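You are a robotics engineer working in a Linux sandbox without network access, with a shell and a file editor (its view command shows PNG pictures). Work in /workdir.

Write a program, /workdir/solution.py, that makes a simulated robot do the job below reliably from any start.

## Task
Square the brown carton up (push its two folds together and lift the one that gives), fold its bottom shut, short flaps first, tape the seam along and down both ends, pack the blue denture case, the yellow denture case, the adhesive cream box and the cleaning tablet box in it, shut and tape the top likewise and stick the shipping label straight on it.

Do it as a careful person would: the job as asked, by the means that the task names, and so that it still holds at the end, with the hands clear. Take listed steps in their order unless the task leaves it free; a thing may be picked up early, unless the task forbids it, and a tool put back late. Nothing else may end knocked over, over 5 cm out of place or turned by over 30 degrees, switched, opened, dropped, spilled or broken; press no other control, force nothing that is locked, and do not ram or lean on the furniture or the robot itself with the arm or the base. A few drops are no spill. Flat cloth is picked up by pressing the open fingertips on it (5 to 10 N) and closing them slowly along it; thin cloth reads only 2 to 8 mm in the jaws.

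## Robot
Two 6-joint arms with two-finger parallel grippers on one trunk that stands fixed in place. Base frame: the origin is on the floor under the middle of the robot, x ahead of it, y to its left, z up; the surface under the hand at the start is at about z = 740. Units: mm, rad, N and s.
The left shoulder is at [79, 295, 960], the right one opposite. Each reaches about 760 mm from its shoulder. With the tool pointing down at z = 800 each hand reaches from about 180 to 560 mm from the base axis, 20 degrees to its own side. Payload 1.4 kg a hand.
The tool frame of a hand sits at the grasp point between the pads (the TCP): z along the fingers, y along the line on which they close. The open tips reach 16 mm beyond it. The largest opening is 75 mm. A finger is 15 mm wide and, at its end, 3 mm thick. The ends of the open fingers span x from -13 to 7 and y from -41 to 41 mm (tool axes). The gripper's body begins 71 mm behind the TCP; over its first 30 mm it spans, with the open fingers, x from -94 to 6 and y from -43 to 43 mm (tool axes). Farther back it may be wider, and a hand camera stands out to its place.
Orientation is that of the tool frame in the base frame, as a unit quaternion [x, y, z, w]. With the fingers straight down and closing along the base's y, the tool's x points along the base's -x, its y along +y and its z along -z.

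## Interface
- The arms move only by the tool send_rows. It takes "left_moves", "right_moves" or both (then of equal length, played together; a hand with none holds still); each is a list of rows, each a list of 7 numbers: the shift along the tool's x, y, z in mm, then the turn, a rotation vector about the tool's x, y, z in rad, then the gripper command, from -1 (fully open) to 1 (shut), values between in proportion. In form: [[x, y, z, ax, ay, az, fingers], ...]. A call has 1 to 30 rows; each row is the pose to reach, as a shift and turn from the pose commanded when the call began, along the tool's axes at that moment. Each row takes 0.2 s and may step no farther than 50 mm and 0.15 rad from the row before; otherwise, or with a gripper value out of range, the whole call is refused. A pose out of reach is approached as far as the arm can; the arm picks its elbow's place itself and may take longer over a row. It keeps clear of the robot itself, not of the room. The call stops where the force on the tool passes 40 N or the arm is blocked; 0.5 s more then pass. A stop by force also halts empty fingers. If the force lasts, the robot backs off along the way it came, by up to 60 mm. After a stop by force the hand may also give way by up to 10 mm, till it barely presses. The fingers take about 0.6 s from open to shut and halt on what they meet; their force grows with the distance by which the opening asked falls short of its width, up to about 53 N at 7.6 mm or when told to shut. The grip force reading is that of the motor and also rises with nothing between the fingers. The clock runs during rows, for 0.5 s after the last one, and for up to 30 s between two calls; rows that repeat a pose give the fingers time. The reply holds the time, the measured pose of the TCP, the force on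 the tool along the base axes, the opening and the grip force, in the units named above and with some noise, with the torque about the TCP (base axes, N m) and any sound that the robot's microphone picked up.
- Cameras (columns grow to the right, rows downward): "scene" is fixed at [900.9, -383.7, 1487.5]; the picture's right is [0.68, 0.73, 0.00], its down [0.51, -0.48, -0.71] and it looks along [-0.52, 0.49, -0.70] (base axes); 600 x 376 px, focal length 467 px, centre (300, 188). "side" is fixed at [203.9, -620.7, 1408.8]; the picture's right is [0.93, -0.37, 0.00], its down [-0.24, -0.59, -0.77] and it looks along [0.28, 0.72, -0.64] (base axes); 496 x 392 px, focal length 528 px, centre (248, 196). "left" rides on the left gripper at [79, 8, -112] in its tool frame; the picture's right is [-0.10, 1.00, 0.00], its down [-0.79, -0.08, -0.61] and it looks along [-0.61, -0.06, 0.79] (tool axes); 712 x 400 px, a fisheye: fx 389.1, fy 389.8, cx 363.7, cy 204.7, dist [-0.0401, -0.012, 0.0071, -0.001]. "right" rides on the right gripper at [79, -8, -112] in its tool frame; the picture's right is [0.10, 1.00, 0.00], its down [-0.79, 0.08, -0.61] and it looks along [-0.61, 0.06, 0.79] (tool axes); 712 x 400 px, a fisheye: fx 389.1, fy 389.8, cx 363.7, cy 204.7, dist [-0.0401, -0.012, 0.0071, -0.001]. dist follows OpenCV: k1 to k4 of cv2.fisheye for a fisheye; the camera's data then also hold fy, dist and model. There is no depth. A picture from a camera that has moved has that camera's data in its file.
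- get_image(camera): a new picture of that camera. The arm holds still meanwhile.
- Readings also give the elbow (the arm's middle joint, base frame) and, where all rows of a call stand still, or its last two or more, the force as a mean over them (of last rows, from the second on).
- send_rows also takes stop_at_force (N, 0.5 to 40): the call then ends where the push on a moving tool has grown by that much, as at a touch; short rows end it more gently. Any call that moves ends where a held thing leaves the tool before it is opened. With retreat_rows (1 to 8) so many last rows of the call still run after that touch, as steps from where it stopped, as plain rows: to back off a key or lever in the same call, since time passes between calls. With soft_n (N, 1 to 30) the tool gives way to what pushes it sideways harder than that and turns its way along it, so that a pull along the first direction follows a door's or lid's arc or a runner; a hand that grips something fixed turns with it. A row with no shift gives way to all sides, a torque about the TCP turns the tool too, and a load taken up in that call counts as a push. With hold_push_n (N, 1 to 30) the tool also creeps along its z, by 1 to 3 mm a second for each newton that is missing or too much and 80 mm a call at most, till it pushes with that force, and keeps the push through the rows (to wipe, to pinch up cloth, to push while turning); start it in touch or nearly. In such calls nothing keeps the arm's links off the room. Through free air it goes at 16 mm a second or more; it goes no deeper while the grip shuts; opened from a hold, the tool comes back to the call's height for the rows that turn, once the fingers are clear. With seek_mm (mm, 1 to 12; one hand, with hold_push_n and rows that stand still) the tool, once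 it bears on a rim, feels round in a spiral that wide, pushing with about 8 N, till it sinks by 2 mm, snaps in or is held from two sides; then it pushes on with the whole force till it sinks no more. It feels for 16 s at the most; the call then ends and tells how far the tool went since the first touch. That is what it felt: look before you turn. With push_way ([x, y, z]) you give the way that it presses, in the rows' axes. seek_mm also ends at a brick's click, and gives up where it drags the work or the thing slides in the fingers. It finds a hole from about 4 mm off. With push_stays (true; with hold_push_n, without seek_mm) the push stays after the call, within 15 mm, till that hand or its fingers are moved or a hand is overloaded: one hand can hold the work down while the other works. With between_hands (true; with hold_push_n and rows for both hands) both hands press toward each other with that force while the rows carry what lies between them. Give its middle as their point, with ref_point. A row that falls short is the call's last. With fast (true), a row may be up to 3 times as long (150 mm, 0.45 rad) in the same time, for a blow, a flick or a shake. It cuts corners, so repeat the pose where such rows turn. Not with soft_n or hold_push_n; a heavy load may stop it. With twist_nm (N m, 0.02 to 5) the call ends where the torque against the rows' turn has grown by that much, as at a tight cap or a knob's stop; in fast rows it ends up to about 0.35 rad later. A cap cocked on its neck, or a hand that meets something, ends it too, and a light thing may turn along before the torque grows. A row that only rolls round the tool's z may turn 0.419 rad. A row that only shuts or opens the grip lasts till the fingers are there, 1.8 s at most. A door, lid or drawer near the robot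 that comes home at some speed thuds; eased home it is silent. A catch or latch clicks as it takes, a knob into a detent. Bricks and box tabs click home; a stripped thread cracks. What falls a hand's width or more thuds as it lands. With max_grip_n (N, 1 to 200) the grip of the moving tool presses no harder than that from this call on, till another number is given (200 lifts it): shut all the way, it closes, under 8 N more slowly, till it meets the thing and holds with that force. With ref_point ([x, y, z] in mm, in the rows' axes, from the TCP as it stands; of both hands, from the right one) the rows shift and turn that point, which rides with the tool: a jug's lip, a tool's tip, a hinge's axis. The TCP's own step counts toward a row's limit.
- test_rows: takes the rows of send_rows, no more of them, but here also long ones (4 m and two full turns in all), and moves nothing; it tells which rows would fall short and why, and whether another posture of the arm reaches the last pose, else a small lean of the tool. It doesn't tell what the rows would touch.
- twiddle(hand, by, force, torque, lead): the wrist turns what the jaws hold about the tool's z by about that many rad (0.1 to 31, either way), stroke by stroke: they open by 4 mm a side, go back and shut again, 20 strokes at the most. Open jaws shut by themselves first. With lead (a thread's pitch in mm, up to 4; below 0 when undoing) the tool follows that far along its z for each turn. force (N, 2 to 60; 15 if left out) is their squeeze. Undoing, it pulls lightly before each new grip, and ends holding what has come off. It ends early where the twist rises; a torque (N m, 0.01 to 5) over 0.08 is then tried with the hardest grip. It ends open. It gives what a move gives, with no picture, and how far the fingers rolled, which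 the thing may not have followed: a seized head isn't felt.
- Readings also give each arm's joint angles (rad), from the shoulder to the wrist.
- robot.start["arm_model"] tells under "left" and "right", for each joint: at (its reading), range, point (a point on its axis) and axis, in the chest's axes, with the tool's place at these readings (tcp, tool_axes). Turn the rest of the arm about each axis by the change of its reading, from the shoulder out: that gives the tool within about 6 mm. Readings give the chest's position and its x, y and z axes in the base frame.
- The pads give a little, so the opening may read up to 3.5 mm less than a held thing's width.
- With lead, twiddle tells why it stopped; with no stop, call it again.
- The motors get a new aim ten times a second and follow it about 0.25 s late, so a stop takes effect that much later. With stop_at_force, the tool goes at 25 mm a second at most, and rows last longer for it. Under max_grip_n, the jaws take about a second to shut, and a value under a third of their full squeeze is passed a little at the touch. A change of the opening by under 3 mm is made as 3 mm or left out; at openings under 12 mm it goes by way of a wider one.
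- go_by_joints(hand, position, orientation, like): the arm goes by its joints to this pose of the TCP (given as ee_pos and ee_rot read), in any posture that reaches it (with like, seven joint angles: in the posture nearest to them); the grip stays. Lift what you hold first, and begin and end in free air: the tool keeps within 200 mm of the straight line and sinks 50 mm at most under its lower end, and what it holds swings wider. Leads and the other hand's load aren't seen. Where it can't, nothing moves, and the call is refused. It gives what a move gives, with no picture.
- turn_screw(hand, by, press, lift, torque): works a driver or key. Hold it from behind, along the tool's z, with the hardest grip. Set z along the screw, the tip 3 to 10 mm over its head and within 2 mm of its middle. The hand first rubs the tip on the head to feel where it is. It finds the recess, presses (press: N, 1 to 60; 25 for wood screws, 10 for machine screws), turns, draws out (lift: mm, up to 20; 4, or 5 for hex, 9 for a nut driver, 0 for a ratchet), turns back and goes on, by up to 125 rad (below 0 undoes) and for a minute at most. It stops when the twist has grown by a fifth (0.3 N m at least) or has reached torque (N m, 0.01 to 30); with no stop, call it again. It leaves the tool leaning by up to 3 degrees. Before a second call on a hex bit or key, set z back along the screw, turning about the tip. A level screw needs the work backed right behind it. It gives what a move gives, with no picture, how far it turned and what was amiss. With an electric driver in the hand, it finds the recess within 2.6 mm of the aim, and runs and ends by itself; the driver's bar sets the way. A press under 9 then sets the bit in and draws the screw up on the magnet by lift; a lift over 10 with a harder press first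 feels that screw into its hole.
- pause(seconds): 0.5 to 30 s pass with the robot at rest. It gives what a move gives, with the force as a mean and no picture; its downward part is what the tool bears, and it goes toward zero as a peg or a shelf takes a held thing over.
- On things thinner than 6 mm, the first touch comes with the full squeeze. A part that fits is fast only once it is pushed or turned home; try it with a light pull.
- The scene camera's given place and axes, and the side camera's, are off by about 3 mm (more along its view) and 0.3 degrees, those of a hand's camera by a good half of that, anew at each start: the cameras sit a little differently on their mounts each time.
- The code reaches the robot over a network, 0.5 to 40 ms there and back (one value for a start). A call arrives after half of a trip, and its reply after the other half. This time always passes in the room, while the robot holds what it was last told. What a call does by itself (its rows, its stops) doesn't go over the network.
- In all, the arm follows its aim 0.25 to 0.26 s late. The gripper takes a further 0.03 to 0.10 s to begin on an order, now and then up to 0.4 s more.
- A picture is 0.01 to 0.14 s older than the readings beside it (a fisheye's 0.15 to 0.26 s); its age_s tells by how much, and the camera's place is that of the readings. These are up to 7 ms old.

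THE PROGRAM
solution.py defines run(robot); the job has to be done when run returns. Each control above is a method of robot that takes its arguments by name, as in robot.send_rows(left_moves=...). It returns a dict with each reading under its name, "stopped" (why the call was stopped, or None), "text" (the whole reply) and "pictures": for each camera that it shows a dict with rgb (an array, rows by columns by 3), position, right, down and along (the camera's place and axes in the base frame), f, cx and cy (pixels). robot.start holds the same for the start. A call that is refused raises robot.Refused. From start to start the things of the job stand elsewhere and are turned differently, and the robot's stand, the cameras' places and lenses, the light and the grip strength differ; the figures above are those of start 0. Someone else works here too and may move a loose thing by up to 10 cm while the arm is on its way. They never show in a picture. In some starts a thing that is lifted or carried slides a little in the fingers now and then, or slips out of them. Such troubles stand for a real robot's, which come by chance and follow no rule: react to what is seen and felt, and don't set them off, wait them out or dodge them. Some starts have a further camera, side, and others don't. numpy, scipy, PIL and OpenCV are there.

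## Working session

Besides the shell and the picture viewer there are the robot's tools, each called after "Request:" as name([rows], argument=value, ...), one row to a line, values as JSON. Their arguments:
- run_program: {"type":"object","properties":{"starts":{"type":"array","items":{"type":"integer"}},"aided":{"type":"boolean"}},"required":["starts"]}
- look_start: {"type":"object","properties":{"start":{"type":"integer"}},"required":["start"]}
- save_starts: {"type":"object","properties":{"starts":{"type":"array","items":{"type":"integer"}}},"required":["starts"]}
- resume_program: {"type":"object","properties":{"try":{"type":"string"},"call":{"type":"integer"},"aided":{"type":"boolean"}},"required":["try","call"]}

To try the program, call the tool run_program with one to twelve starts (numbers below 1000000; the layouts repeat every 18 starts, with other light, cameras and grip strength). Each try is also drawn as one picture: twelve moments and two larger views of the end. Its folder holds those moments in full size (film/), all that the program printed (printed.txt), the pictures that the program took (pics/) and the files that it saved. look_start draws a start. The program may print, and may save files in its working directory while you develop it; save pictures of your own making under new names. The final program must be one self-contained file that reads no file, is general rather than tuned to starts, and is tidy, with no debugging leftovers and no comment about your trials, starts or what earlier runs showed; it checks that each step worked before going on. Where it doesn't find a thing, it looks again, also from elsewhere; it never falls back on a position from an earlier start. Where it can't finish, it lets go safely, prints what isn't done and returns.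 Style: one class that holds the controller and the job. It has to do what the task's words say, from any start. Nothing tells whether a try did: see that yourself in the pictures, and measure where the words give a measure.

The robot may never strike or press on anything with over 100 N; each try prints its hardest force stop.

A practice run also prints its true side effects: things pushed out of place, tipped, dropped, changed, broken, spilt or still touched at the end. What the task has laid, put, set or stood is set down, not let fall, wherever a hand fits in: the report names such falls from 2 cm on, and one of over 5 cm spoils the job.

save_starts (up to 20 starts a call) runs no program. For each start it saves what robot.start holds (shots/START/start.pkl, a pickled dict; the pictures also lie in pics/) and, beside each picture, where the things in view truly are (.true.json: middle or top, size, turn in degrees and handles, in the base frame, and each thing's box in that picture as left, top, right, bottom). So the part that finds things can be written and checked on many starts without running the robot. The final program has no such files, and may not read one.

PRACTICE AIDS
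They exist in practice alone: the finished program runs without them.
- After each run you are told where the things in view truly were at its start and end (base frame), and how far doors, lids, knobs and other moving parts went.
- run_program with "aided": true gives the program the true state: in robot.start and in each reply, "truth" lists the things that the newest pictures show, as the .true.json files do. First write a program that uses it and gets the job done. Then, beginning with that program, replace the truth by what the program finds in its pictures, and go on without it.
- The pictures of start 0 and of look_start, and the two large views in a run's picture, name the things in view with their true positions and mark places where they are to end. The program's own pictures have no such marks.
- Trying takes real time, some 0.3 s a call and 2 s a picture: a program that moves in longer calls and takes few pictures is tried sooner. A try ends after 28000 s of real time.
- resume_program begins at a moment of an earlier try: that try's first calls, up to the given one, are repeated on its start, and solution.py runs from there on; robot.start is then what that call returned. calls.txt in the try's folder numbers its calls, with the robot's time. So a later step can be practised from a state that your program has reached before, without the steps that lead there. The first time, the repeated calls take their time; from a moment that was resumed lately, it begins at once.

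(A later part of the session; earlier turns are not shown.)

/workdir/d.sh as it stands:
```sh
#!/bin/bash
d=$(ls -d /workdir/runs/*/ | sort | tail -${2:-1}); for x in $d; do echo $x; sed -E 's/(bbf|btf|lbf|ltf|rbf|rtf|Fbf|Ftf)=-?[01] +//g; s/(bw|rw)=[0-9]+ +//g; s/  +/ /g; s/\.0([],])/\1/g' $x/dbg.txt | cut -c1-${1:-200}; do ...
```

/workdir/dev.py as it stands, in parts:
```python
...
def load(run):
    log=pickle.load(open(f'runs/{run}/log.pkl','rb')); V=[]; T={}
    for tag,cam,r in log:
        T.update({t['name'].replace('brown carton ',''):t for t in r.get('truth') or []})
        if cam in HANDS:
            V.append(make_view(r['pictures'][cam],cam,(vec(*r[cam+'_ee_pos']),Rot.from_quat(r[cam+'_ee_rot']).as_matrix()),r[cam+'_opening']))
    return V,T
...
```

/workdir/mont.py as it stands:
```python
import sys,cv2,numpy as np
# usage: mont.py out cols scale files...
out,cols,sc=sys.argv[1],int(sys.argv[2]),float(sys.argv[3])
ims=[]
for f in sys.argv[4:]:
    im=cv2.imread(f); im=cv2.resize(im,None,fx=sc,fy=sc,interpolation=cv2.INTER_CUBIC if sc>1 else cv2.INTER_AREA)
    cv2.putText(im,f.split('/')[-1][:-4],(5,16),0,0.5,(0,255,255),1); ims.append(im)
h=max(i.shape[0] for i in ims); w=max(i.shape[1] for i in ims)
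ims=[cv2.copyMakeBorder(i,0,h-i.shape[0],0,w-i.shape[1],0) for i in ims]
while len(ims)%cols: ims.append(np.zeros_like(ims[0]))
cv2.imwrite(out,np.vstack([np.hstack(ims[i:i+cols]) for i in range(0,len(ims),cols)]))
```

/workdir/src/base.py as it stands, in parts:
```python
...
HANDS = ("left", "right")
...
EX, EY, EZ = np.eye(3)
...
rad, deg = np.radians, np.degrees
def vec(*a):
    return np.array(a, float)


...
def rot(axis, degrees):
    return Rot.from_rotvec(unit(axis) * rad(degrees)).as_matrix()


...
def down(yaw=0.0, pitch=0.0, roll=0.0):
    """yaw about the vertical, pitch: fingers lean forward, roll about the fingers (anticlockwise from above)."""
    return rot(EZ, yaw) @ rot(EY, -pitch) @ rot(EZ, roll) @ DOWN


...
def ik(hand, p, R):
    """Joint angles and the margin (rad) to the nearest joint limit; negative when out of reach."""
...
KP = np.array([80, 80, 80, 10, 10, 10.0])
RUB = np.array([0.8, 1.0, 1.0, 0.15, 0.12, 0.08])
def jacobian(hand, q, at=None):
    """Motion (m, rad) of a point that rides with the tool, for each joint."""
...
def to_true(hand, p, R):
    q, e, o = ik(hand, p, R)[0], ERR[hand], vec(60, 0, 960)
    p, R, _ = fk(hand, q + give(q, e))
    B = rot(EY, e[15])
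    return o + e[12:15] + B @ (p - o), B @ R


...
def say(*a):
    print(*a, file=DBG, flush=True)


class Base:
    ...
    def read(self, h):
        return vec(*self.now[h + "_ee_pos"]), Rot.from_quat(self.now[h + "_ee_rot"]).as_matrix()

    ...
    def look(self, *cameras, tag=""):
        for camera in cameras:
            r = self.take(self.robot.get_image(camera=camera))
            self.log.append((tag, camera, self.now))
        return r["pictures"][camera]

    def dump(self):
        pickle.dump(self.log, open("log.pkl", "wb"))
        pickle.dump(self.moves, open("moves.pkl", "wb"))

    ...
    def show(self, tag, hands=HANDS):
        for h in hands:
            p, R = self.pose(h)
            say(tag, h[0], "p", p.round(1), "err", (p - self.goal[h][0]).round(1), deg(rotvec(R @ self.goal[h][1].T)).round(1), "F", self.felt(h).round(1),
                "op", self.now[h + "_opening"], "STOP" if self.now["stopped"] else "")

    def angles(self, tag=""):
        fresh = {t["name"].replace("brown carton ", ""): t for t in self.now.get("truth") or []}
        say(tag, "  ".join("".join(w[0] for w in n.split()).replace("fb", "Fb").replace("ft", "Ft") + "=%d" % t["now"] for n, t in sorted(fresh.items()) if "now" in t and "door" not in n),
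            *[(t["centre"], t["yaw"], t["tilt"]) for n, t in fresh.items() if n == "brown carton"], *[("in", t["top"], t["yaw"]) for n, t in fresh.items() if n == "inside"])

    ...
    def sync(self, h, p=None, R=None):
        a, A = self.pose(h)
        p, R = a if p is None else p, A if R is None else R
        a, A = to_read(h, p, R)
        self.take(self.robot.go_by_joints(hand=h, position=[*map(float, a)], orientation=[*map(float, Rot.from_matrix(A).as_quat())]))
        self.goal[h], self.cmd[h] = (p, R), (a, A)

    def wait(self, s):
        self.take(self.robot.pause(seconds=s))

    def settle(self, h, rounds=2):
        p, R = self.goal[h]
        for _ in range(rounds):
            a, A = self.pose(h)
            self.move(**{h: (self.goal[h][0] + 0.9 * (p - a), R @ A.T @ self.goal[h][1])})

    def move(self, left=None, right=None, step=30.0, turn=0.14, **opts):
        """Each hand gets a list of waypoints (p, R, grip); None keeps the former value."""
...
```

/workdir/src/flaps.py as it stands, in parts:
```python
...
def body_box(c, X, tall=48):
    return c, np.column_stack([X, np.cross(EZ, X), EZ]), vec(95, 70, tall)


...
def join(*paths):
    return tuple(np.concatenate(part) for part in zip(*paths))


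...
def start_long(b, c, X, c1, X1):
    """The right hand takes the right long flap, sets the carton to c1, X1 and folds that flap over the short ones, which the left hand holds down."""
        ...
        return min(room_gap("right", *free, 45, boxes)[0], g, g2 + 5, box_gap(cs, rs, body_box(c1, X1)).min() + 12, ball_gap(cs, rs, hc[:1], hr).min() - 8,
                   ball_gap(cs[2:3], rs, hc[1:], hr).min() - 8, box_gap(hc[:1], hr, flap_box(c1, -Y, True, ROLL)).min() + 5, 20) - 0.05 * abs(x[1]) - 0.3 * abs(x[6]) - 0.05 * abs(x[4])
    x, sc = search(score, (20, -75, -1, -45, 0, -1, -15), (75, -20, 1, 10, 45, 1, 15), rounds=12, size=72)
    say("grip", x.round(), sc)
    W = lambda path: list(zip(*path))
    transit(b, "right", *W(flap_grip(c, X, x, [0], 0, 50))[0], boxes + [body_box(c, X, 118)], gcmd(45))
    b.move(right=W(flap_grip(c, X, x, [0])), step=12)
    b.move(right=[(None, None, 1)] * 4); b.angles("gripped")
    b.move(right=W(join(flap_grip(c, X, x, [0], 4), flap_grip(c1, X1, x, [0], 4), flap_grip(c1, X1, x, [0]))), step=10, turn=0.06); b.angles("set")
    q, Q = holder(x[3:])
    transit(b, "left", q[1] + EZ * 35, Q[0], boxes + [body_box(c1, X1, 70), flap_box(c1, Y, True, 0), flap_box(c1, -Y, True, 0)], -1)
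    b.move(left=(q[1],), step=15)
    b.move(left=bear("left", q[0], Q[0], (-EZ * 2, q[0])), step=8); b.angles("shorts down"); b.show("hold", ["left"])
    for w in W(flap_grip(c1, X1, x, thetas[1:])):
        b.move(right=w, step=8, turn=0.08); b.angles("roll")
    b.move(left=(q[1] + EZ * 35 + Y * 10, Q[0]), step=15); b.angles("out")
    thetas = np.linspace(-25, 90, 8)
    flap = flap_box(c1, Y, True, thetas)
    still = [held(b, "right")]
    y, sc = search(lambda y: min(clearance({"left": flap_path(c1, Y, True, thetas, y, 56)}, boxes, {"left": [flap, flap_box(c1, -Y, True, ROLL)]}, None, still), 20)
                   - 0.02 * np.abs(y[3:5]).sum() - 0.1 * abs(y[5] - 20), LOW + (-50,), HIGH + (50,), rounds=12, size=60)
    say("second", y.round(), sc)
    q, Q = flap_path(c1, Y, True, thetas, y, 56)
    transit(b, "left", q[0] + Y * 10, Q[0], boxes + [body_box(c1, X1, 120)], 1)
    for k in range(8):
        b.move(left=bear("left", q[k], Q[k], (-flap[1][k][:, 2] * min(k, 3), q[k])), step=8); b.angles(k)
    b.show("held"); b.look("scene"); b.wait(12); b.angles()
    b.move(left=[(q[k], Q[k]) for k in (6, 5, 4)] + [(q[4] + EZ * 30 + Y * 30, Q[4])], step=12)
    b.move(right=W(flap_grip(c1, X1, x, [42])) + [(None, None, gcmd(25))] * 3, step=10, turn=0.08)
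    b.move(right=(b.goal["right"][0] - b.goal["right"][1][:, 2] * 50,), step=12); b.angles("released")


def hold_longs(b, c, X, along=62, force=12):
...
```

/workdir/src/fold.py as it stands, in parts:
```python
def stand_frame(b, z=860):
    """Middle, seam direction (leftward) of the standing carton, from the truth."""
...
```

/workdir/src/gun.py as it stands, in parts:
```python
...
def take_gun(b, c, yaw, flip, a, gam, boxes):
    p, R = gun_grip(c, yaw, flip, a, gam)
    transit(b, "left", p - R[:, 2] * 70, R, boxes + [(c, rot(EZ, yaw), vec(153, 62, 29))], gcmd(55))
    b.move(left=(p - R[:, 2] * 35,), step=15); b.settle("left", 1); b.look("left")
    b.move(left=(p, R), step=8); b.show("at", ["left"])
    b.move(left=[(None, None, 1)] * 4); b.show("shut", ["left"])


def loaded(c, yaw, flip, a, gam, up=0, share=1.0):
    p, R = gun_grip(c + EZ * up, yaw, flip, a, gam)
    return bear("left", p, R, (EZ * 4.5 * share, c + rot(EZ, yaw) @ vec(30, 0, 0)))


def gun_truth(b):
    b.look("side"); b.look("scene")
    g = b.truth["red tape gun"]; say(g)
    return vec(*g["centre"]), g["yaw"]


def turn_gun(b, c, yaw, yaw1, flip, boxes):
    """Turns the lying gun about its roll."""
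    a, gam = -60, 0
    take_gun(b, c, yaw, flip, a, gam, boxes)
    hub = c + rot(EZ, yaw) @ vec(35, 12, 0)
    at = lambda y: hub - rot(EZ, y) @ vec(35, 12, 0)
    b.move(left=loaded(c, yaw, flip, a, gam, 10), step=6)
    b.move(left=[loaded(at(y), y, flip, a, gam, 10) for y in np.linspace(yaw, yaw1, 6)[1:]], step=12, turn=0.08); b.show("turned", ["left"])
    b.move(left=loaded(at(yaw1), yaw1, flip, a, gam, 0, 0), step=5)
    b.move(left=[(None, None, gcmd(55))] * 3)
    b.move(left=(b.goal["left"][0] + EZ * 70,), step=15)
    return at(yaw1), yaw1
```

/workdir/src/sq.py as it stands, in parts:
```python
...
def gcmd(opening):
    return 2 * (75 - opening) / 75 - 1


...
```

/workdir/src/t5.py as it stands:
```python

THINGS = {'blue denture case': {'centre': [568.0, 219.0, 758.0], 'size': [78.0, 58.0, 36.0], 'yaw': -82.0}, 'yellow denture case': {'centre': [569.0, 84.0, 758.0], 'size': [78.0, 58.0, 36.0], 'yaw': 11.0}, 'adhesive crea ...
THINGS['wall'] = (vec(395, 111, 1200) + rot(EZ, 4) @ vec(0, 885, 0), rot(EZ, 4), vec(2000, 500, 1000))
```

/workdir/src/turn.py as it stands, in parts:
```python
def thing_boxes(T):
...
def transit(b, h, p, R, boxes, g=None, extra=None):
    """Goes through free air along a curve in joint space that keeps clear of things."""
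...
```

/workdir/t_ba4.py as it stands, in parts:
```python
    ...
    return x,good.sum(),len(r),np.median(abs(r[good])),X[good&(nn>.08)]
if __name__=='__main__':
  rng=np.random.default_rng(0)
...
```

```bash
cd /workdir; ./d.sh 130
```

```text
/workdir/runs/036_start5/
[359. 91. 860.] [-0.03 1. -0. ]
pair [-10. -34. -84. 7. 14. 1. 31. 43. 9. -12. -28. 0. 9.] 7.66074970995876
held l p [350.6 150.8 887.1] err [ 5.8 -12.9 8.9] [-3.2 -1.7 -0.6] F [ 0.4 1.9 -4. ] op 0.0 
held r p [348. 33. 887.8] err [ 5. 18.4 14.7] [ 4.7 -1.9 0.4] F [ 0.3 -1.9 -2.8] op 0.0 
 bbf=-5 lbf=134 lw=87 rbf=126 ([288, 89, 859], -88, 90) ('in', [359, 92, 901], -88.0)
free bbf=-5 lbf=81 lw=87 rbf=75 ([287, 89, 859], -88, 90) ('in', [359, 92, 901], -88.0)
held l p [348.4 156.5 883.2] err [ 7.2 -15.6 8.2] [-4. -1.9 -0.6] F [ 0.2 2.8 -3.6] op 0.0 
held r p [348. 26.8 883.8] err [ 8.9 25.1 18.1] [ 6.2 -2.7 0.2] F [ 0.1 -2.8 -3.4] op 0.0 
 bbf=-5 lbf=141 lw=87 rbf=134 ([288, 90, 859], -88, 90) ('in', [359, 93, 901], -88.0)
free bbf=-5 lbf=82 lw=87 rbf=77 ([287, 90, 859], -88, 90) ('in', [359, 93, 901], -88.0)
held l p [343.1 167.2 878.8] err [ 7.7 -17.5 7.9] [-4. -1.9 -0.8] F [ 0.2 3. -3.9] op 0.0 
held r p [344.9 13.5 875.9] err [12.1 31.3 19.9] [ 7.6 -3.4 0.3] F [ 0.1 -3.5 -4.2] op 0.0 
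 bbf=-5 lbf=155 lw=87 rbf=151 ([287, 90, 859], -88, 90) ('in', [359, 93, 901], -88.0)
free bbf=-5 lbf=87 lw=87 rbf=84 ([287, 91, 859], -88, 90) ('in', [358, 93, 901], -88.0)
pair [ 33. -53. -34. 15. 1. -1. 43. 11. -0. -25. -12. 0. 12.] -2.709471149500107
transit left -7 [-16. -4. 10. 24. 37. 27. 18. 16. 20. 24. 27. 30. 32. 33. 33. 33. 32. 31. 29. 26. 20.]
transit right -4 [78. 73. 67. 61. 56. 50. 45. 41. 37. 35. 34. 34. 36. 36. 35. 34. 30. 25. 18. 9. -1.]
-20 bbf=-6 lbf=87 lw=87 rbf=83 ([285, 91, 859], -88, 90) ('in', [357, 94, 901], -88.0)
-6 Fbf=3 lbf=87 lw=87 rbf=83 ([278, 91, 859], -88, 90) ('in', [350, 93, 901], -88.0)
8 bbf=3 Fbf=5 lbf=87 lw=87 rbf=83 ([282, 89, 859], -88, 90) ('in', [354, 92, 901], -88.0)
22 bbf=13 Fbf=7 lbf=87 lw=88 rbf=83 ([289, 87, 859], -87, 90) ('in', [360, 91, 901], -87.0)
36 bbf=20 Fbf=10 lbf=87 lw=89 rbf=83 ([295, 83, 859], -85, 90) ('in', [366, 89, 901], -85.0)
50 bbf=27 Fbf=13 lbf=87 lw=91 rbf=83 ([301, 77, 859], -84, 90) ('in', [373, 85, 901], -84.0)
64 bbf=36 btf=2 Fbf=15 lbf=87 lw=91 rbf=84 ([307, 74, 859], -82, 90) ('in', [378, 84, 901], -82.0)
78 bbf=42 btf=4 Fbf=16 lbf=87 lw=91 rbf=84 ([312, 72, 859], -81, 90) ('in', [383, 84, 901], -81.0)
92 bbf=31 Fbf=3 lbf=87 lw=90 rbf=85 ([339, 81, 859], -79, 90) ('in', [409, 94, 901], -79.0)
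held l p [330.8 85.1 921.6] err [ 10.2 -11.2 28.1] [-3.6 -4.8 -1.4] F [ 2.4 -1.3 -4.3] op 0.0 
held r p [377.9 80.8 925.6] err [ 8.3 3.7 12.2] [ 1.9 -2.5 -0.1] F [-0.9 -0. -3.1] op 0.0 
 bbf=30 Fbf=3 lbf=87 lw=89 rbf=84 ([344, 83, 859], -79, 90) ('in', [414, 97, 901], -79.0)
held bbf=30 Fbf=3 lbf=87 lw=89 rbf=84 ([344, 83, 859], -79, 90) ('in', [414, 97, 901], -79.0)
free bbf=29 Fbf=2 lbf=87 lw=89 rbf=84 ([341, 83, 859], -81, 90) ('in', [412, 95, 901], -81.0)
10s bbf=29 Fbf=2 lbf=87 lw=89 rbf=84 ([341, 83, 859], -81, 90) ('in', [412, 95, 901], -81.0)
10s bbf=29 Fbf=2 lbf=87 lw=89 rbf=84 ([341, 83, 859], -81, 90) ('in', [412, 95, 901], -81.0)
10s bbf=29 Fbf=2 lbf=87 lw=89 rbf=84 ([341, 83, 859], -81, 90) ('in', [412, 95, 901], -81.0)
```

```bash
cd /workdir
python3 - <<'E'
s=open('src/flaps.py').read()
s=s.replace('''step=10, turn=0.06); b.angles("set")''','''step=10, turn=0.06); b.settle("right"); b.angles("set")''')
s=s.replace("thetas = np.linspace(-25, 90, 8)","thetas = np.linspace(-40, 90, 8)").replace("thetas, y, 56)","thetas, y, 48)")
s=s.replace('''[body_box(c1, X1, 120)], 1)
''','''[body_box(c1, X1, 120)], 1); b.settle("left", 1)
''')
s=s.replace("b.wait(12); ","")
open('src/flaps.py','w').write(s)
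s=open('src/gun.py').read()
s=s[:s.index("def turn_gun")]+'''def turn_gun(b, c, yaw, spot, yaw1, flip, boxes):
    """Lays the gun down with its grip at that spot."""
    a, gam = -60, 0
    take_gun(b, c, yaw, flip, a, gam, boxes)
    g0 = c + rot(EZ, yaw) @ vec(a, -15, 0)
    at = lambda k: (g0 + (spot - g0) * k - rot(EZ, yaw + (yaw1 - yaw) * k) @ vec(a, -15, 0), yaw + (yaw1 - yaw) * k)
    b.move(left=loaded(c, yaw, flip, a, gam, 15), step=6)
    b.move(left=[loaded(*at(k), flip, a, gam, 15) for k in np.linspace(0, 1, 6)[1:]], step=12, turn=0.08); b.show("turned", ["left"])
    b.move(left=loaded(*at(1), flip, a, gam, 0, 0), step=5)
    b.move(left=[(None, None, gcmd(55))] * 3)
    b.move(left=(b.goal["left"][0] + EZ * 70,), step=15)
    return at(1)
'''
open('src/gun.py','w').write(s)
E
cat > e13.py <<'E'

def run(robot):
    b = Base(robot)
    b.truth.update(THINGS)
    b.sync("left"); b.sync("right")
    c, X = stand_frame(b); say(c, X)
    own = [body_box(c, X, 120)]
    transit(b, "left", vec(300, 330, 1000), down(0, 20), thing_boxes(b.truth) + own)
    start_long(b, c, X, vec(400, 70, 860), rot(EZ, 27) @ EX)
    c, X = stand_frame(b); say(c, X)
    own = [body_box(c, X, 100)]
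    T = dict(b.truth); g = T.pop("red tape gun")
    boxes = thing_boxes(T) + own
    gc, gy = turn_gun(b, vec(*g["centre"]), g["yaw"], vec(400, 385, 769), -53, 1, boxes)
    say(gc, gy)
    gc, gy = gun_truth(b)
    take_gun(b, gc, gy, -1, -60, 0, boxes)
    b.move(left=loaded(gc, gy, -1, -60, 0, 60), step=10); b.show("up", ["left"])
    gun_truth(b)
    hold_longs(b, c, X)
    b.look("side", "scene", "right")
    b.dump()
E
./b.sh src/geo.py src/sq.py src/turn.py src/fold.py src/flaps.py src/gun.py src/t5.py e13.py
```

```text
(no output)
```

Request:
resume_program(try="028_start5", call=79, aided=true)

```text
start 5: the program ran to its end; ended at 317 s after 64 calls; force stops 0; side effects: pk carton back is still touched; pk carton left bottom is still touched; pk carton back bottom is still touched; pk gun is still touched; picture: runs/037_start5/film.png
truly, at the start (base frame, mm): blue denture case middle [568.0, 219.0, 758.0], turned -82.0 degrees; brown carton inside top [348.0, 178.0, 813.0], turned -86.0 degrees; yellow denture case middle [569.0, 84.0, 758.0], turned 11.0 degrees; adhesive cream box middle [366.0, -171.0, 752.0], turned 144.0 degrees; cleaning tablet box middle [573.0, -31.0, 757.0], turned -102.0 degrees; shipping label middle [530.0, -160.0, 815.0], turned -86.0 degrees; brown carton left bottom flap middle [308.0, 200.0, 748.0], turned to 0.0 degrees (shut 90.0, open 0.0); brown carton left wall middle [388.0, 206.0, 748.0], turned to 2.0 degrees (shut 90.0, open 0.0); brown carton front bottom flap middle [306.0, 175.0, 742.0], turned to 0.0 degrees (shut 90.0, open 0.0); brown carton left top flap middle [468.0, 211.0, 748.0], turned to 0.0 degrees (shut 90.0, open 0.0); brown carton front top flap middle [474.0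, 187.0, 742.0], turned to 0.0 degrees (shut 90.0, open 0.0); brown carton back bottom flap middle [316.0, 35.0, 751.0], turned to 0.0 degrees (shut 90.0, open 0.0); brown carton back wall middle [400.0, 41.0, 751.0], turned to 178.0 degrees (shut 90.0, open 0.0); red tape gun middle [418.0, 395.0, 769.0], turned 9.0 degrees; brown carton right bottom flap middle [322.0, 10.0, 744.0], turned to -0.0 degrees (shut 90.0, open 0.0); brown carton right wall middle [402.0, 16.0, 744.0], turned to 2.0 degrees (shut 90.0, open 0.0)
truly, at the end (base frame, mm): brown carton middle [374.0, 132.0, 859.0], turned -162.0 degrees; blue denture case middle [570.0, 198.0, 758.0], turned -67.0 degrees; brown carton inside top [396.0, 64.0, 901.0], turned -162.0 degrees; yellow denture case middle [569.0, 84.0, 758.0], turned 11.0 degrees; adhesive cream box middle [366.0, -171.0, 752.0], turned 144.0 degrees; cleaning tablet box middle [573.0, -31.0, 757.0], turned -102.0 degrees; shipping label middle [530.0, -160.0, 815.0], turned -86.0 degrees; brown carton left bottom flap middle [453.0, 83.0, 900.0], turned to 94.9 degrees (shut 90.0, open 0.0); brown carton back bottom flap middle [409.0, 15.0, 936.0], turned to 36.7 degrees (shut 90.0, open 0.0); brown carton left wall middle [487.0, 93.0, 859.0], turned to 88.9 degrees (shut 90.0, open 0.0); red tape gun middle [447.0, 350.0, 816.0], turned -54.0 degrees; brown carton back wall middle [415.0, -5.0, 859.0], turned to 91.1 degrees (shut 90.0, open 0.0); brown carton front bottom flap middle [374.0, 132.0, 943.0], turned to 1.3 degrees (shut 90.0, open 0.0); brown carton right bottom flap middle [336.0, 45.0, 905.0], turned to 86.5 degrees (shut 90.0, open 0.0); brown carton left top flap middle [487.0, 93.0, 779.0], turned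 to 0.0 degrees (shut 90.0, open 0.0); brown carton back top flap middle [415.0, -6.0, 775.0], turned to -1.4 degrees (shut 90.0, open 0.0)
truly, parts that move: brown carton left bottom flap turns from 90 (shut) to 0 (open) degrees: 0 at the start, 0 to 94.9 on the way, 94.9 at the end; brown carton left wall turns from 90 (shut) to 0 (open) degrees: 2 at the start, 2 to 92.7 on the way, 88.9 at the end; brown carton front bottom flap turns from 90 (shut) to 0 (open) degrees: 0 at the start, -1.3 to 5.3 on the way, 1.3 at the end; brown carton left top flap turns from 90 (shut) to 0 (open) degrees: 0 at the start, 0 to 0 on the way, 0 at the end; brown carton front top flap turns from 90 (shut) to 0 (open) degrees: 0 at the start, -4.7 to 10.5 on the way, 1.4 at the end; brown carton back bottom flap turns from 90 (shut) to 0 (open) degrees: 0 at the start, -5.8 to 65.5 on the way, 36.7 at the end; brown carton back wall turns from 90 (shut) to 0 (open) degrees: 178 at the start, 87.2 to 178 on the way, 91.1 at the end; brown carton right bottom flap turns from 90 (shut) to 0 (open) degrees: -0 at the start, -0 to 88.3 on the way, 86.5 at the end
```

```bash
cd /workdir; ./d.sh 130 | grep -v ^transit
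```

```text
/workdir/runs/037_start5/
[359. 91. 860.] [-0.03 1. -0. ]
grip [ 75. -75. -0. -20. 23. 1. 2.] 10.033483510710717
gripped lbf=81 lw=87 rbf=74 ([284, 87, 859], -88, 90) ('in', [356, 90, 901], -88.0)
set lbf=81 lw=92 rbf=74 ([356, 132, 861], -153, 90) ('in', [388, 68, 903], -153.0)
shorts down lbf=91 lw=92 rbf=85 ([356, 132, 861], -153, 90) ('in', [388, 68, 903], -153.0)
hold l p [389.6 98.3 924. ] err [ 5.3 0. 10.4] [-0.7 -2.2 0.1] F [ 0.1 -1. -4.2] op 74.5 
roll bbf=21 lbf=92 lw=92 rbf=75 ([357, 132, 861], -153, 90) ('in', [388, 67, 903], -153.0)
roll bbf=24 Ftf=-2 lbf=92 lw=92 rbf=76 ([356, 139, 859], -155, 84) ('in', [384, 79, 908], -155.0)
roll bbf=27 Ftf=10 lbf=92 lw=92 rbf=77 ([363, 146, 857], -162, 83) ('in', [383, 83, 907], -162.0)
out bbf=57 lbf=87 lw=89 rbf=87 ([388, 119, 858], -165, 82) ('in', [404, 56, 910], -165.0)
second [ 30. -60. 39. -7. 12. 20.] 19.60572657967143
0 bbf=58 lbf=86 lw=89 rbf=88 ([389, 119, 857], -165, 82) ('in', [405, 56, 909], -165.0)
1 bbf=58 lbf=86 lw=89 rbf=88 ([389, 119, 857], -165, 82) ('in', [405, 56, 909], -165.0)
2 bbf=58 lbf=86 lw=89 rbf=88 ([389, 119, 857], -165, 82) ('in', [405, 56, 909], -165.0)
3 bbf=61 Fbf=3 lbf=87 lw=89 rbf=88 ([391, 114, 859], -167, 84) ('in', [407, 49, 908], -167.0)
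4 bbf=64 Fbf=5 lbf=87 rbf=88 ([395, 108, 860], -168, 86) ('in', [409, 41, 907], -168.0)
5 bbf=65 Fbf=5 lbf=87 lw=89 rbf=88 ([397, 102, 861], -169, 86) ('in', [411, 34, 907], -169.0)
6 bbf=65 Ftf=-2 lbf=87 lw=89 rbf=88 ([400, 97, 860], -170, 86) ('in', [412, 29, 907], -170.0)
7 bbf=65 Ftf=-4 lbf=87 lw=89 rbf=88 ([403, 92, 859], -172, 86) ('in', [414, 24, 907], -172.0)
held l p [363. 104.6 914.7] err [1.5 7.7 7.8] [-0.6 -0.5 1. ] F [ 3.9 -10.8 -6.7] op 0.0 
held r p [348.5 0.6 938.8] err [ 6. -17.1 14.8] [ 3. -1.5 -5.8] F [-0.7 4.3 -1.3] op 2.7 
 bbf=65 Ftf=-4 lbf=87 lw=89 rbf=88 ([403, 92, 859], -172, 86) ('in', [414, 24, 907], -172.0)
released bbf=36 lbf=83 lw=88 rbf=86 ([384, 119, 859], -166, 90) ('in', [401, 50, 901], -166.0)
[401. 50. 860.] [ 0.97 0.24 -0. ]
at l p [363.2 370.7 769.8] err [ 2.1 -0.1 7.8] [-0.1 -0.2 -0.1] F [ 0.3 0.3 -5.7] op 54.9 
shut l p [362.3 371.7 768.9] err [1.2 0.9 6.9] [ 0.3 -0.2 -0. ] F [ 0.3 0. -5. ] op 21.9 
turned l p [399.7 385.6 779.8] err [-13.4 1.3 -6.1] [0.3 2.5 0.7] F [ 1. -1.1 2.9] op 21.9 
[448.09 346.11 769. ] -53.0
{'name': 'red tape gun', 'centre': [450, 350, 769], 'size': [307, 125, 58], 'yaw': -53, 'tilt': 0, 'foot_top_z': [740, 798], 'hand
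at l p [405. 389.7 767.1] err [3.1 0.8 5.1] [ 0.1 -0.4 -0.1] F [ 1. -0.3 -3.3] op 54.7 
shut l p [403.7 389.4 766.6] err [1.8 0.5 4.6] [-0. -0.2 -0.1] F [ 1.1 -0.2 -3.3] op 21.9 
up l p [398.2 386.2 816. ] err [-19.7 1. -19.5] [ 1.4 4.8 -0.1] F [-0.1 -1. 9.2] op 21.9 
{'name': 'red tape gun', 'centre': [447, 350, 816], 'size': [307, 125, 58], 'yaw': -54, 'tilt': 1, 'foot_top_z': [784, 847], 'hand
holder [-29.58 0.87] 6.084477897969491
 bbf=50 lbf=85 lw=88 rbf=87 ([379, 127, 859], -163, 90) ('in', [400, 59, 901], -163.0)
held bbf=36 lbf=94 lw=88 rbf=86 ([374, 132, 859], -162, 90) ('in', [396, 64, 901], -162.0)
held r p [454.1 49.3 917.2] err [29.1 9.1 50.2] [ 4.2 -9.3 -0.5] F [ -0.8 2. -11.4] op 74.9 
```

```bash
cd /workdir; cat > mv.py <<'E'
from dev import *
def rd(r,h): return vec(*r[h+'_ee_pos']),Rot.from_quat(r[h+'_ee_rot']).as_matrix()
def felt(h,cmd,r,at=None):
    q=ik(h,*rd(r,h))[0]; tau=KP*(ik(h,*cmd)[0]-q)
    return np.linalg.lstsq(jacobian(h,q,at)[:3].T/RUB[:,None],tau/RUB,rcond=None)[0]
if __name__=='__main__':
  M=pickle.load(open(f'runs/{sys.argv[1]}/moves.pkl','rb'))
  for i,(b0,cmd,args,opts,r) in list(enumerate(M))[int(sys.argv[2]):int(sys.argv[3])]:
    T={t['name'].replace('brown carton ',''):t for t in r['truth']}
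    if 'inside' not in T or 'brown carton' not in T: continue
    top=vec(*T['inside']['top']); X=-rot(EZ,T['inside']['yaw'])@EX; tl=T['brown carton']['tilt']
    G=np.column_stack([X,np.cross(EZ,X),EZ]); s=''
    for h in HANDS:
        p,R=to_true(h,*rd(r,h)); s+=' %s %s F %s'%(h[0],((p+R[:,2]*16-top)@G-(0,0,7)).round(),(felt(h,cmd[h],r)@G).round(1))
    print(i,list(args)[0][0],s,tl,*[n[0]+'%d'%T[n+' bottom flap']['now'] for n in ('front','back','left','right') if n+' bottom flap' in T])
E
python3 mv.py 037_start5 6 30; python3 mont.py v/m.png 2 1 runs/037_start5/film/0[2-5]*
```

```text
6 r  l [ 44. 270.  73.] F [-0.2  0.6  1. ] r [-46. -72.  50.] F [-3.6 -0.4 -0.1] 90 f0 b0 l81 r74
7 l  l [14. 23. 78.] F [-0.1 -0.7 -1.7] r [-46. -73.  50.] F [-4.3 -0.4  0.1] 90 f0 b0 l81 r74
8 l  l [15. 20. 46.] F [ 0.  -1.2 -2.4] r [-46. -73.  50.] F [-4.3 -0.4  0.1] 90 f0 b0 l81 r74
9 l  l [15. 21. -1.] F [-0.4 -1.  -4.2] r [-46. -73.  50.] F [-4.2 -0.4  0. ] 90 f0 b0 l91 r85
10 r  l [15. 21. -1.] F [-0.3 -0.9 -4.3] r [-46. -52.  47.] F [-1.9 -0.9 -0. ] 90 f0 b21 l92 r75
11 r  l [16. 18. -7.] F [-1.3 -2.8 -4.8] r [-43. -44.  52.] F [ 0.8 -2.8 -1.7] 84 f0 b24 l92 r76
12 r  l [17. 17. -6.] F [-1.8 -3.  -4.3] r [-43. -40.  52.] F [ 5.7 -1.8 -5.5] 83 f-1 b27 l92 r77
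13 l  l [-7. 49. 60.] F [-0.9  0.4  3.5] r [-51. -16.  30.] F [ 0.9 -0.5 -3.4] 82 f-1 b57 l87 r87
14 l  l [-41. 124.  29.] F [ 1.8 -7.6 -0.2] r [-52. -17.  30.] F [ 0.7 -0.3 -3.2] 82 f-1 b58 l87 r87
15 l  l [-44. 121.  26.] F [ 0.2 -4.3 -0.2] r [-52. -17.  30.] F [ 0.6 -0.3 -3.1] 82 f-1 b58 l86 r87
16 l  l [-45. 113.  27.] F [ 1.5 -4.3 -0.5] r [-52. -17.  30.] F [ 0.6 -0.3 -3.1] 82 f-1 b58 l86 r88
17 l  l [-42.  99.  34.] F [ 0.  -0.3 -0.6] r [-52. -17.  30.] F [ 0.6 -0.3 -3.1] 82 f-1 b58 l86 r88
18 l  l [-38.  84.  38.] F [ 0.  -0.3 -0.1] r [-52. -17.  30.] F [ 0.6 -0.3 -3.1] 82 f0 b58 l86 r88
19 l  l [-36.  78.  37.] F [ 0.5 -5.  -1.3] r [-51. -17.  27.] F [ 0.7  0.8 -2.2] 84 f3 b61 l87 r88
20 l  l [-33.  75.  26.] F [ 0.7 -6.3 -1.2] r [-51. -15.  25.] F [ 0.2  1.8 -1. ] 86 f5 b64 l87 r88
21 l  l [-34.  76.   7.] F [ 0.3 -6.3 -1.2] r [-52. -14.  24.] F [ 0.4  2.8 -1.5] 86 f5 b65 l87 r88
22 l  l [-34.  76.  -7.] F [ 1.  -8.3 -2.3] r [-52. -14.  24.] F [ 0.5  3.6 -1. ] 86 f1 b65 l87 r88
23 l  l [-35.  75.  -9.] F [  2.3 -11.2  -6.7] r [-52. -14.  24.] F [-0.   4.4 -1.3] 86 f1 b65 l87 r88
24 l  l [-47. 106.  59.] F [-0.7  2.9  1.8] r [-52. -14.  24.] F [ 0.2  3.1 -1.6] 86 f1 b64 l87 r88
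25 r  l [-34.  89.  65.] F [-0.4  2.4  1.7] r [-44. -30.  39.] F [-0.   0.9 -2.4] 90 f1 b36 l83 r86
26 r  l [-33.  89.  65.] F [-0.4  2.4  1.7] r [-92. -31.  45.] F [-3.8 -0.3 -0.1] 90 f1 b36 l83 r86
27 l  l [ 37. 319. -90.] F [-0.1  0.4 -0.9] r [-91. -31.  45.] F [-3.9 -0.3 -0.1] 90 f1 b36 l83 r86
28 l  l [  42.  319. -123.] F [-0.1  0.5 -3. ] r [-92. -31.  45.] F [-3.8 -0.3 -0.1] 90 f1 b36 l83 r86
29 l  l [  38.  320. -128.] F [-0.   0.5 -2.1] r [-92. -31.  45.] F [-3.8 -0.3 -0.1] 90 f1 b36 l83 r86
```

View /workdir/v/m.png

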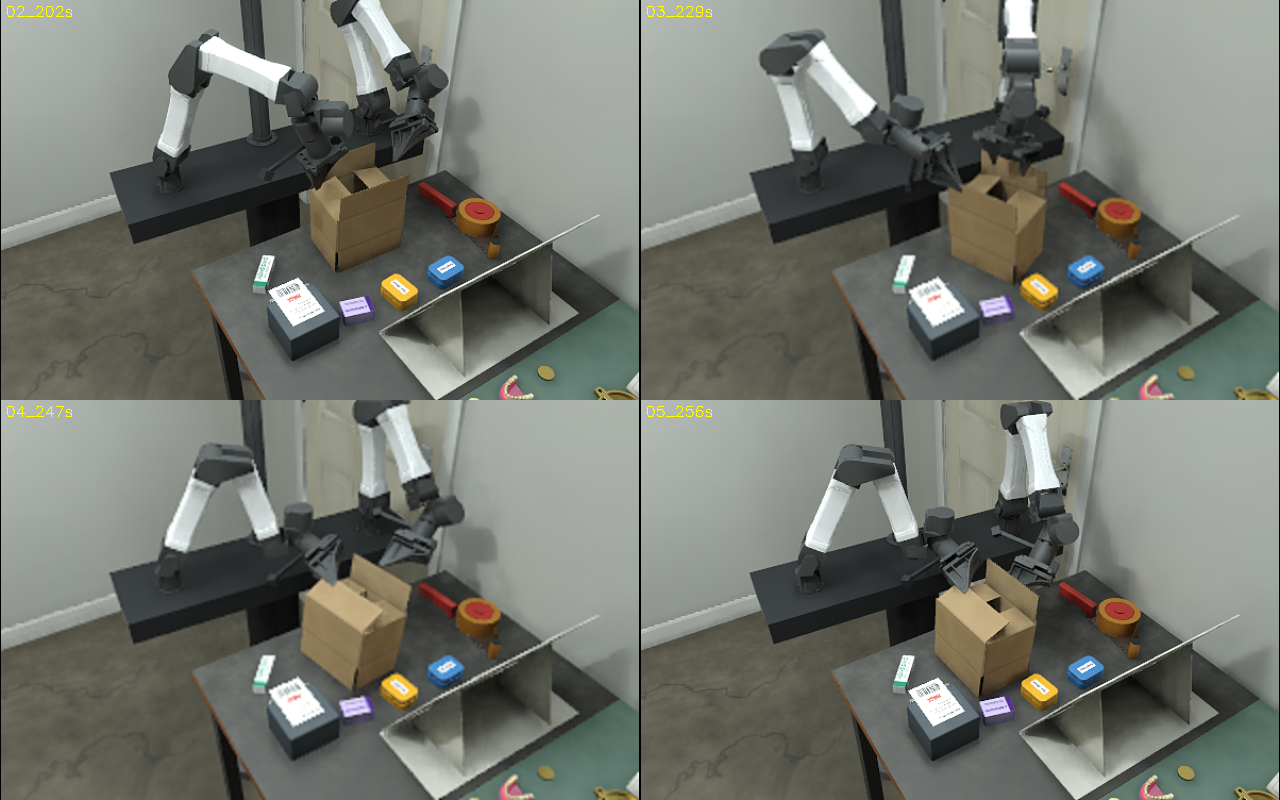

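```bash
cd /workdir; cat > t_fr.py <<'E'
from mv import *
for run in ('034_start0','034_start5','034_start9'):
    M=pickle.load(open(f'runs/{run}/moves.pkl','rb'))
    for h in HANDS:
        rows=[]; last=None
        for b0,cmd,args,opts,r in M:
            if h+'_moves' not in args: continue
            m=np.array(args[h+'_moves']); p0,R0=b0[h]
            Q=np.array([ik(h,p0,R0)[0]]+[ik(h,p0+R0@x[:3],R0@Rot.from_rotvec(x[3:6]).as_matrix())[0] for x in m])
            q=ik(h,*rd(r,h))[0]
            if len(m)>3: last=Q[-1]-Q[-4]; first=Q[-1]-q
            elif last is not None: rows.append(np.r_[last,first,Q[-1]-q,q]); last=None
        A=np.array(rows); d,e1,e2,q=A[:,:6],A[:,6:12]*KP,A[:,12:18]*KP,A[:,18:]
        out=[]
        for j in range(6):
            ok=abs(d[:,j])>0.03; X=np.c_[np.sign(d[ok,j]),np.ones(ok.sum())]
            co=np.linalg.lstsq(X,e2[ok,j],rcond=None)[0]
            out.append('%.2f%+.2f~%.2f'%(*co,np.std(e2[ok,j]-X@co)))
        print(run[4:],h[0],' | '.join(out),'later',np.abs(e1-e2).mean(0))
        if run=='034_start5' and h=='left':
            for k in range(len(A)): print('   ',np.sign(d[k]*(abs(d[k])>.02)).astype(int),e2[k],deg(q[k]).round())
E
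python3 t_fr.py
```

```text
start0 l 0.39-0.09~0.23 | 0.97+0.10~0.48 | 0.80-0.26~0.67 | 0.09+0.00~0.06 | 0.11-0.00~0.04 | 0.09-0.02~0.02 later [0.06 0.08 0.13 0.02 0.01 0.01]
start0 r 0.34-0.00~0.20 | 1.09-0.00~0.30 | 0.87-0.17~0.41 | 0.12-0.03~0.05 | 0.12+0.01~0.04 | 0.09-0.00~0.03 later [0.04 0.05 0.12 0.02 0.01 0.01]
start5 l 0.25+0.09~0.21 | 0.82+0.14~0.27 | 0.81-0.22~0.34 | 0.10+0.02~0.05 | 0.09+0.02~0.03 | 0.09-0.02~0.04 later [0.07 0.07 0.08 0.01 0.01 0.01]
    [ 1  1  1 -1 -1 -1] [ 0.36  0.71  0.72 -0.08 -0.08 -0.08] [ -6.  -8. 132.  46.  65. -31.]
    [ 1  1 -1  1  1  1] [ 0.44  0.81 -0.88  0.09  0.09  0.07] [ 34.   7. 101.  72.  93.   7.]
    [ 1  0  1 -1  1 -1] [ 0.06  0.67  0.2  -0.05  0.1  -0.11] [ 65.   9. 127.  49. 126.  -3.]
    [ 1 -1  1 -1  1 -1] [ 0.35 -0.27  1.08 -0.21  0.12 -0.14] [ 72. -10. 154.  16. 135. -23.]
    [-1  1 -1  1 -1  1] [-0.13  0.67 -1.05  0.11 -0.06  0.09] [ 33. -12. 139.  28.  81.  24.]
    [-1  1 -1  1 -1  1] [-0.04  1.21 -1.54  0.08 -0.09  0.09] [ -4.  13. 112.  69.  43.  42.]
    [-1 -1  1 -1 -1 -1] [-0.63 -0.71  0.53 -0.01 -0.14 -0.13] [ -7.  -6. 146.  35.  39.  37.]
    [ 0 -1  1 -1  1  1] [ 0.68 -0.83  0.64 -0.06  0.17  0.08] [ -5. -41. 165.  16.  43.  73.]
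    [ 1  1  0 -1  1  1] [ 0.81  0.68 -1.06 -0.05  0.14  0.06] [ 24. -22. 166.  -8.  65. 112.]
    [-1  1 -1  1 -1 -1] [-0.56  1.24 -1.46  0.16 -0.11 -0.14] [  8.   8. 136.   9.  58.  84.]
    [ 1 -1 -1  1  1  1] [ 0.35 -0.52 -0.89  0.09  0.08  0.  ] [ 49. -12. 129.  41. 105. 105.]
    [-1  1 -1  1 -1 -1] [-0.32  1.24 -1.21  0.16 -0.11 -0.1 ] [12. 38. 86. 73. 55. 84.]
    [ 1 -1 -1  0  1  0] [ 0.37 -1.23 -0.2  -0.02  0.08 -0.06] [ 47.  27.  78.  75. 102.  82.]
    [ 1  1  1  0  1 -1] [ 0.5   0.73  0.47  0.01  0.12 -0.09] [ 75.  40.  86.  79. 134.  32.]
    [-1  1 -1  0 -1 -1] [-0.37  0.98 -0.4  -0.02 -0.1  -0.05] [ -3.  37.  82.  77.  52. -26.]
    [ 1 -1  0 -1  1 -1] [ 0.1  -1.33 -0.44 -0.06  0.08 -0.13] [ 24.  32.  81.  66. 101. -76.]
    [ 1 -1  1 -1  1 -1] [ 0.07 -0.98  0.57 -0.06  0.08 -0.1 ] [  49.   10.  109.   55.  119. -101.]
    [ 1 -1  1 -1  1 -1] [ 0.48 -0.69  0.54 -0.14  0.14 -0.17] [  72.   -5.  136.   40.  142. -106.]
    [-1 -1  1 -1 -1  1] [ 0.18 -0.22  0.52 -0.07 -0.    0.07] [ 39. -26. 170. -14. 102. -95.]
    [-1  1 -1  1 -1 -1] [ 0.01  1.05 -1.46  0.18 -0.05 -0.09] [   7.   -8.  145.   15.   60. -107.]
    [ 1  1 -1  1  1  1] [ 0.23  1.16 -0.59  0.03  0.11  0.07] [ 55.  46.  74.  73. 128. -98.]
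    [-1  0  0  0 -1 -1] [ 0.01 -0.36 -0.54  0.04 -0.07  0.  ] [  -1.   37.   73.   75.   64. -104.]
start5 r 0.20-0.17~0.09 | 1.13+0.13~0.42 | 0.83-0.27~0.63 | 0.09+0.02~0.06 | 0.10-0.00~0.02 | 0.07+0.01~0.03 later [0.04 0.07 0.11 0.02 0.01 0.01]
start9 l 0.39-0.00~0.13 | 0.97-0.02~0.36 | 0.83-0.22~0.24 | 0.07+0.01~0.05 | 0.10+0.02~0.04 | 0.08-0.01~0.03 later [0.03 0.06 0.09 0.01 0.01 0.01]
start9 r 0.49-0.11~0.12 | 1.21-0.25~0.33 | 0.73+0.05~0.59 | 0.09-0.01~0.08 | 0.10-0.01~0.03 | 0.07+0.00~0.04 later [0.03 0.1  0.18 0.02 0.01 0.01]
```

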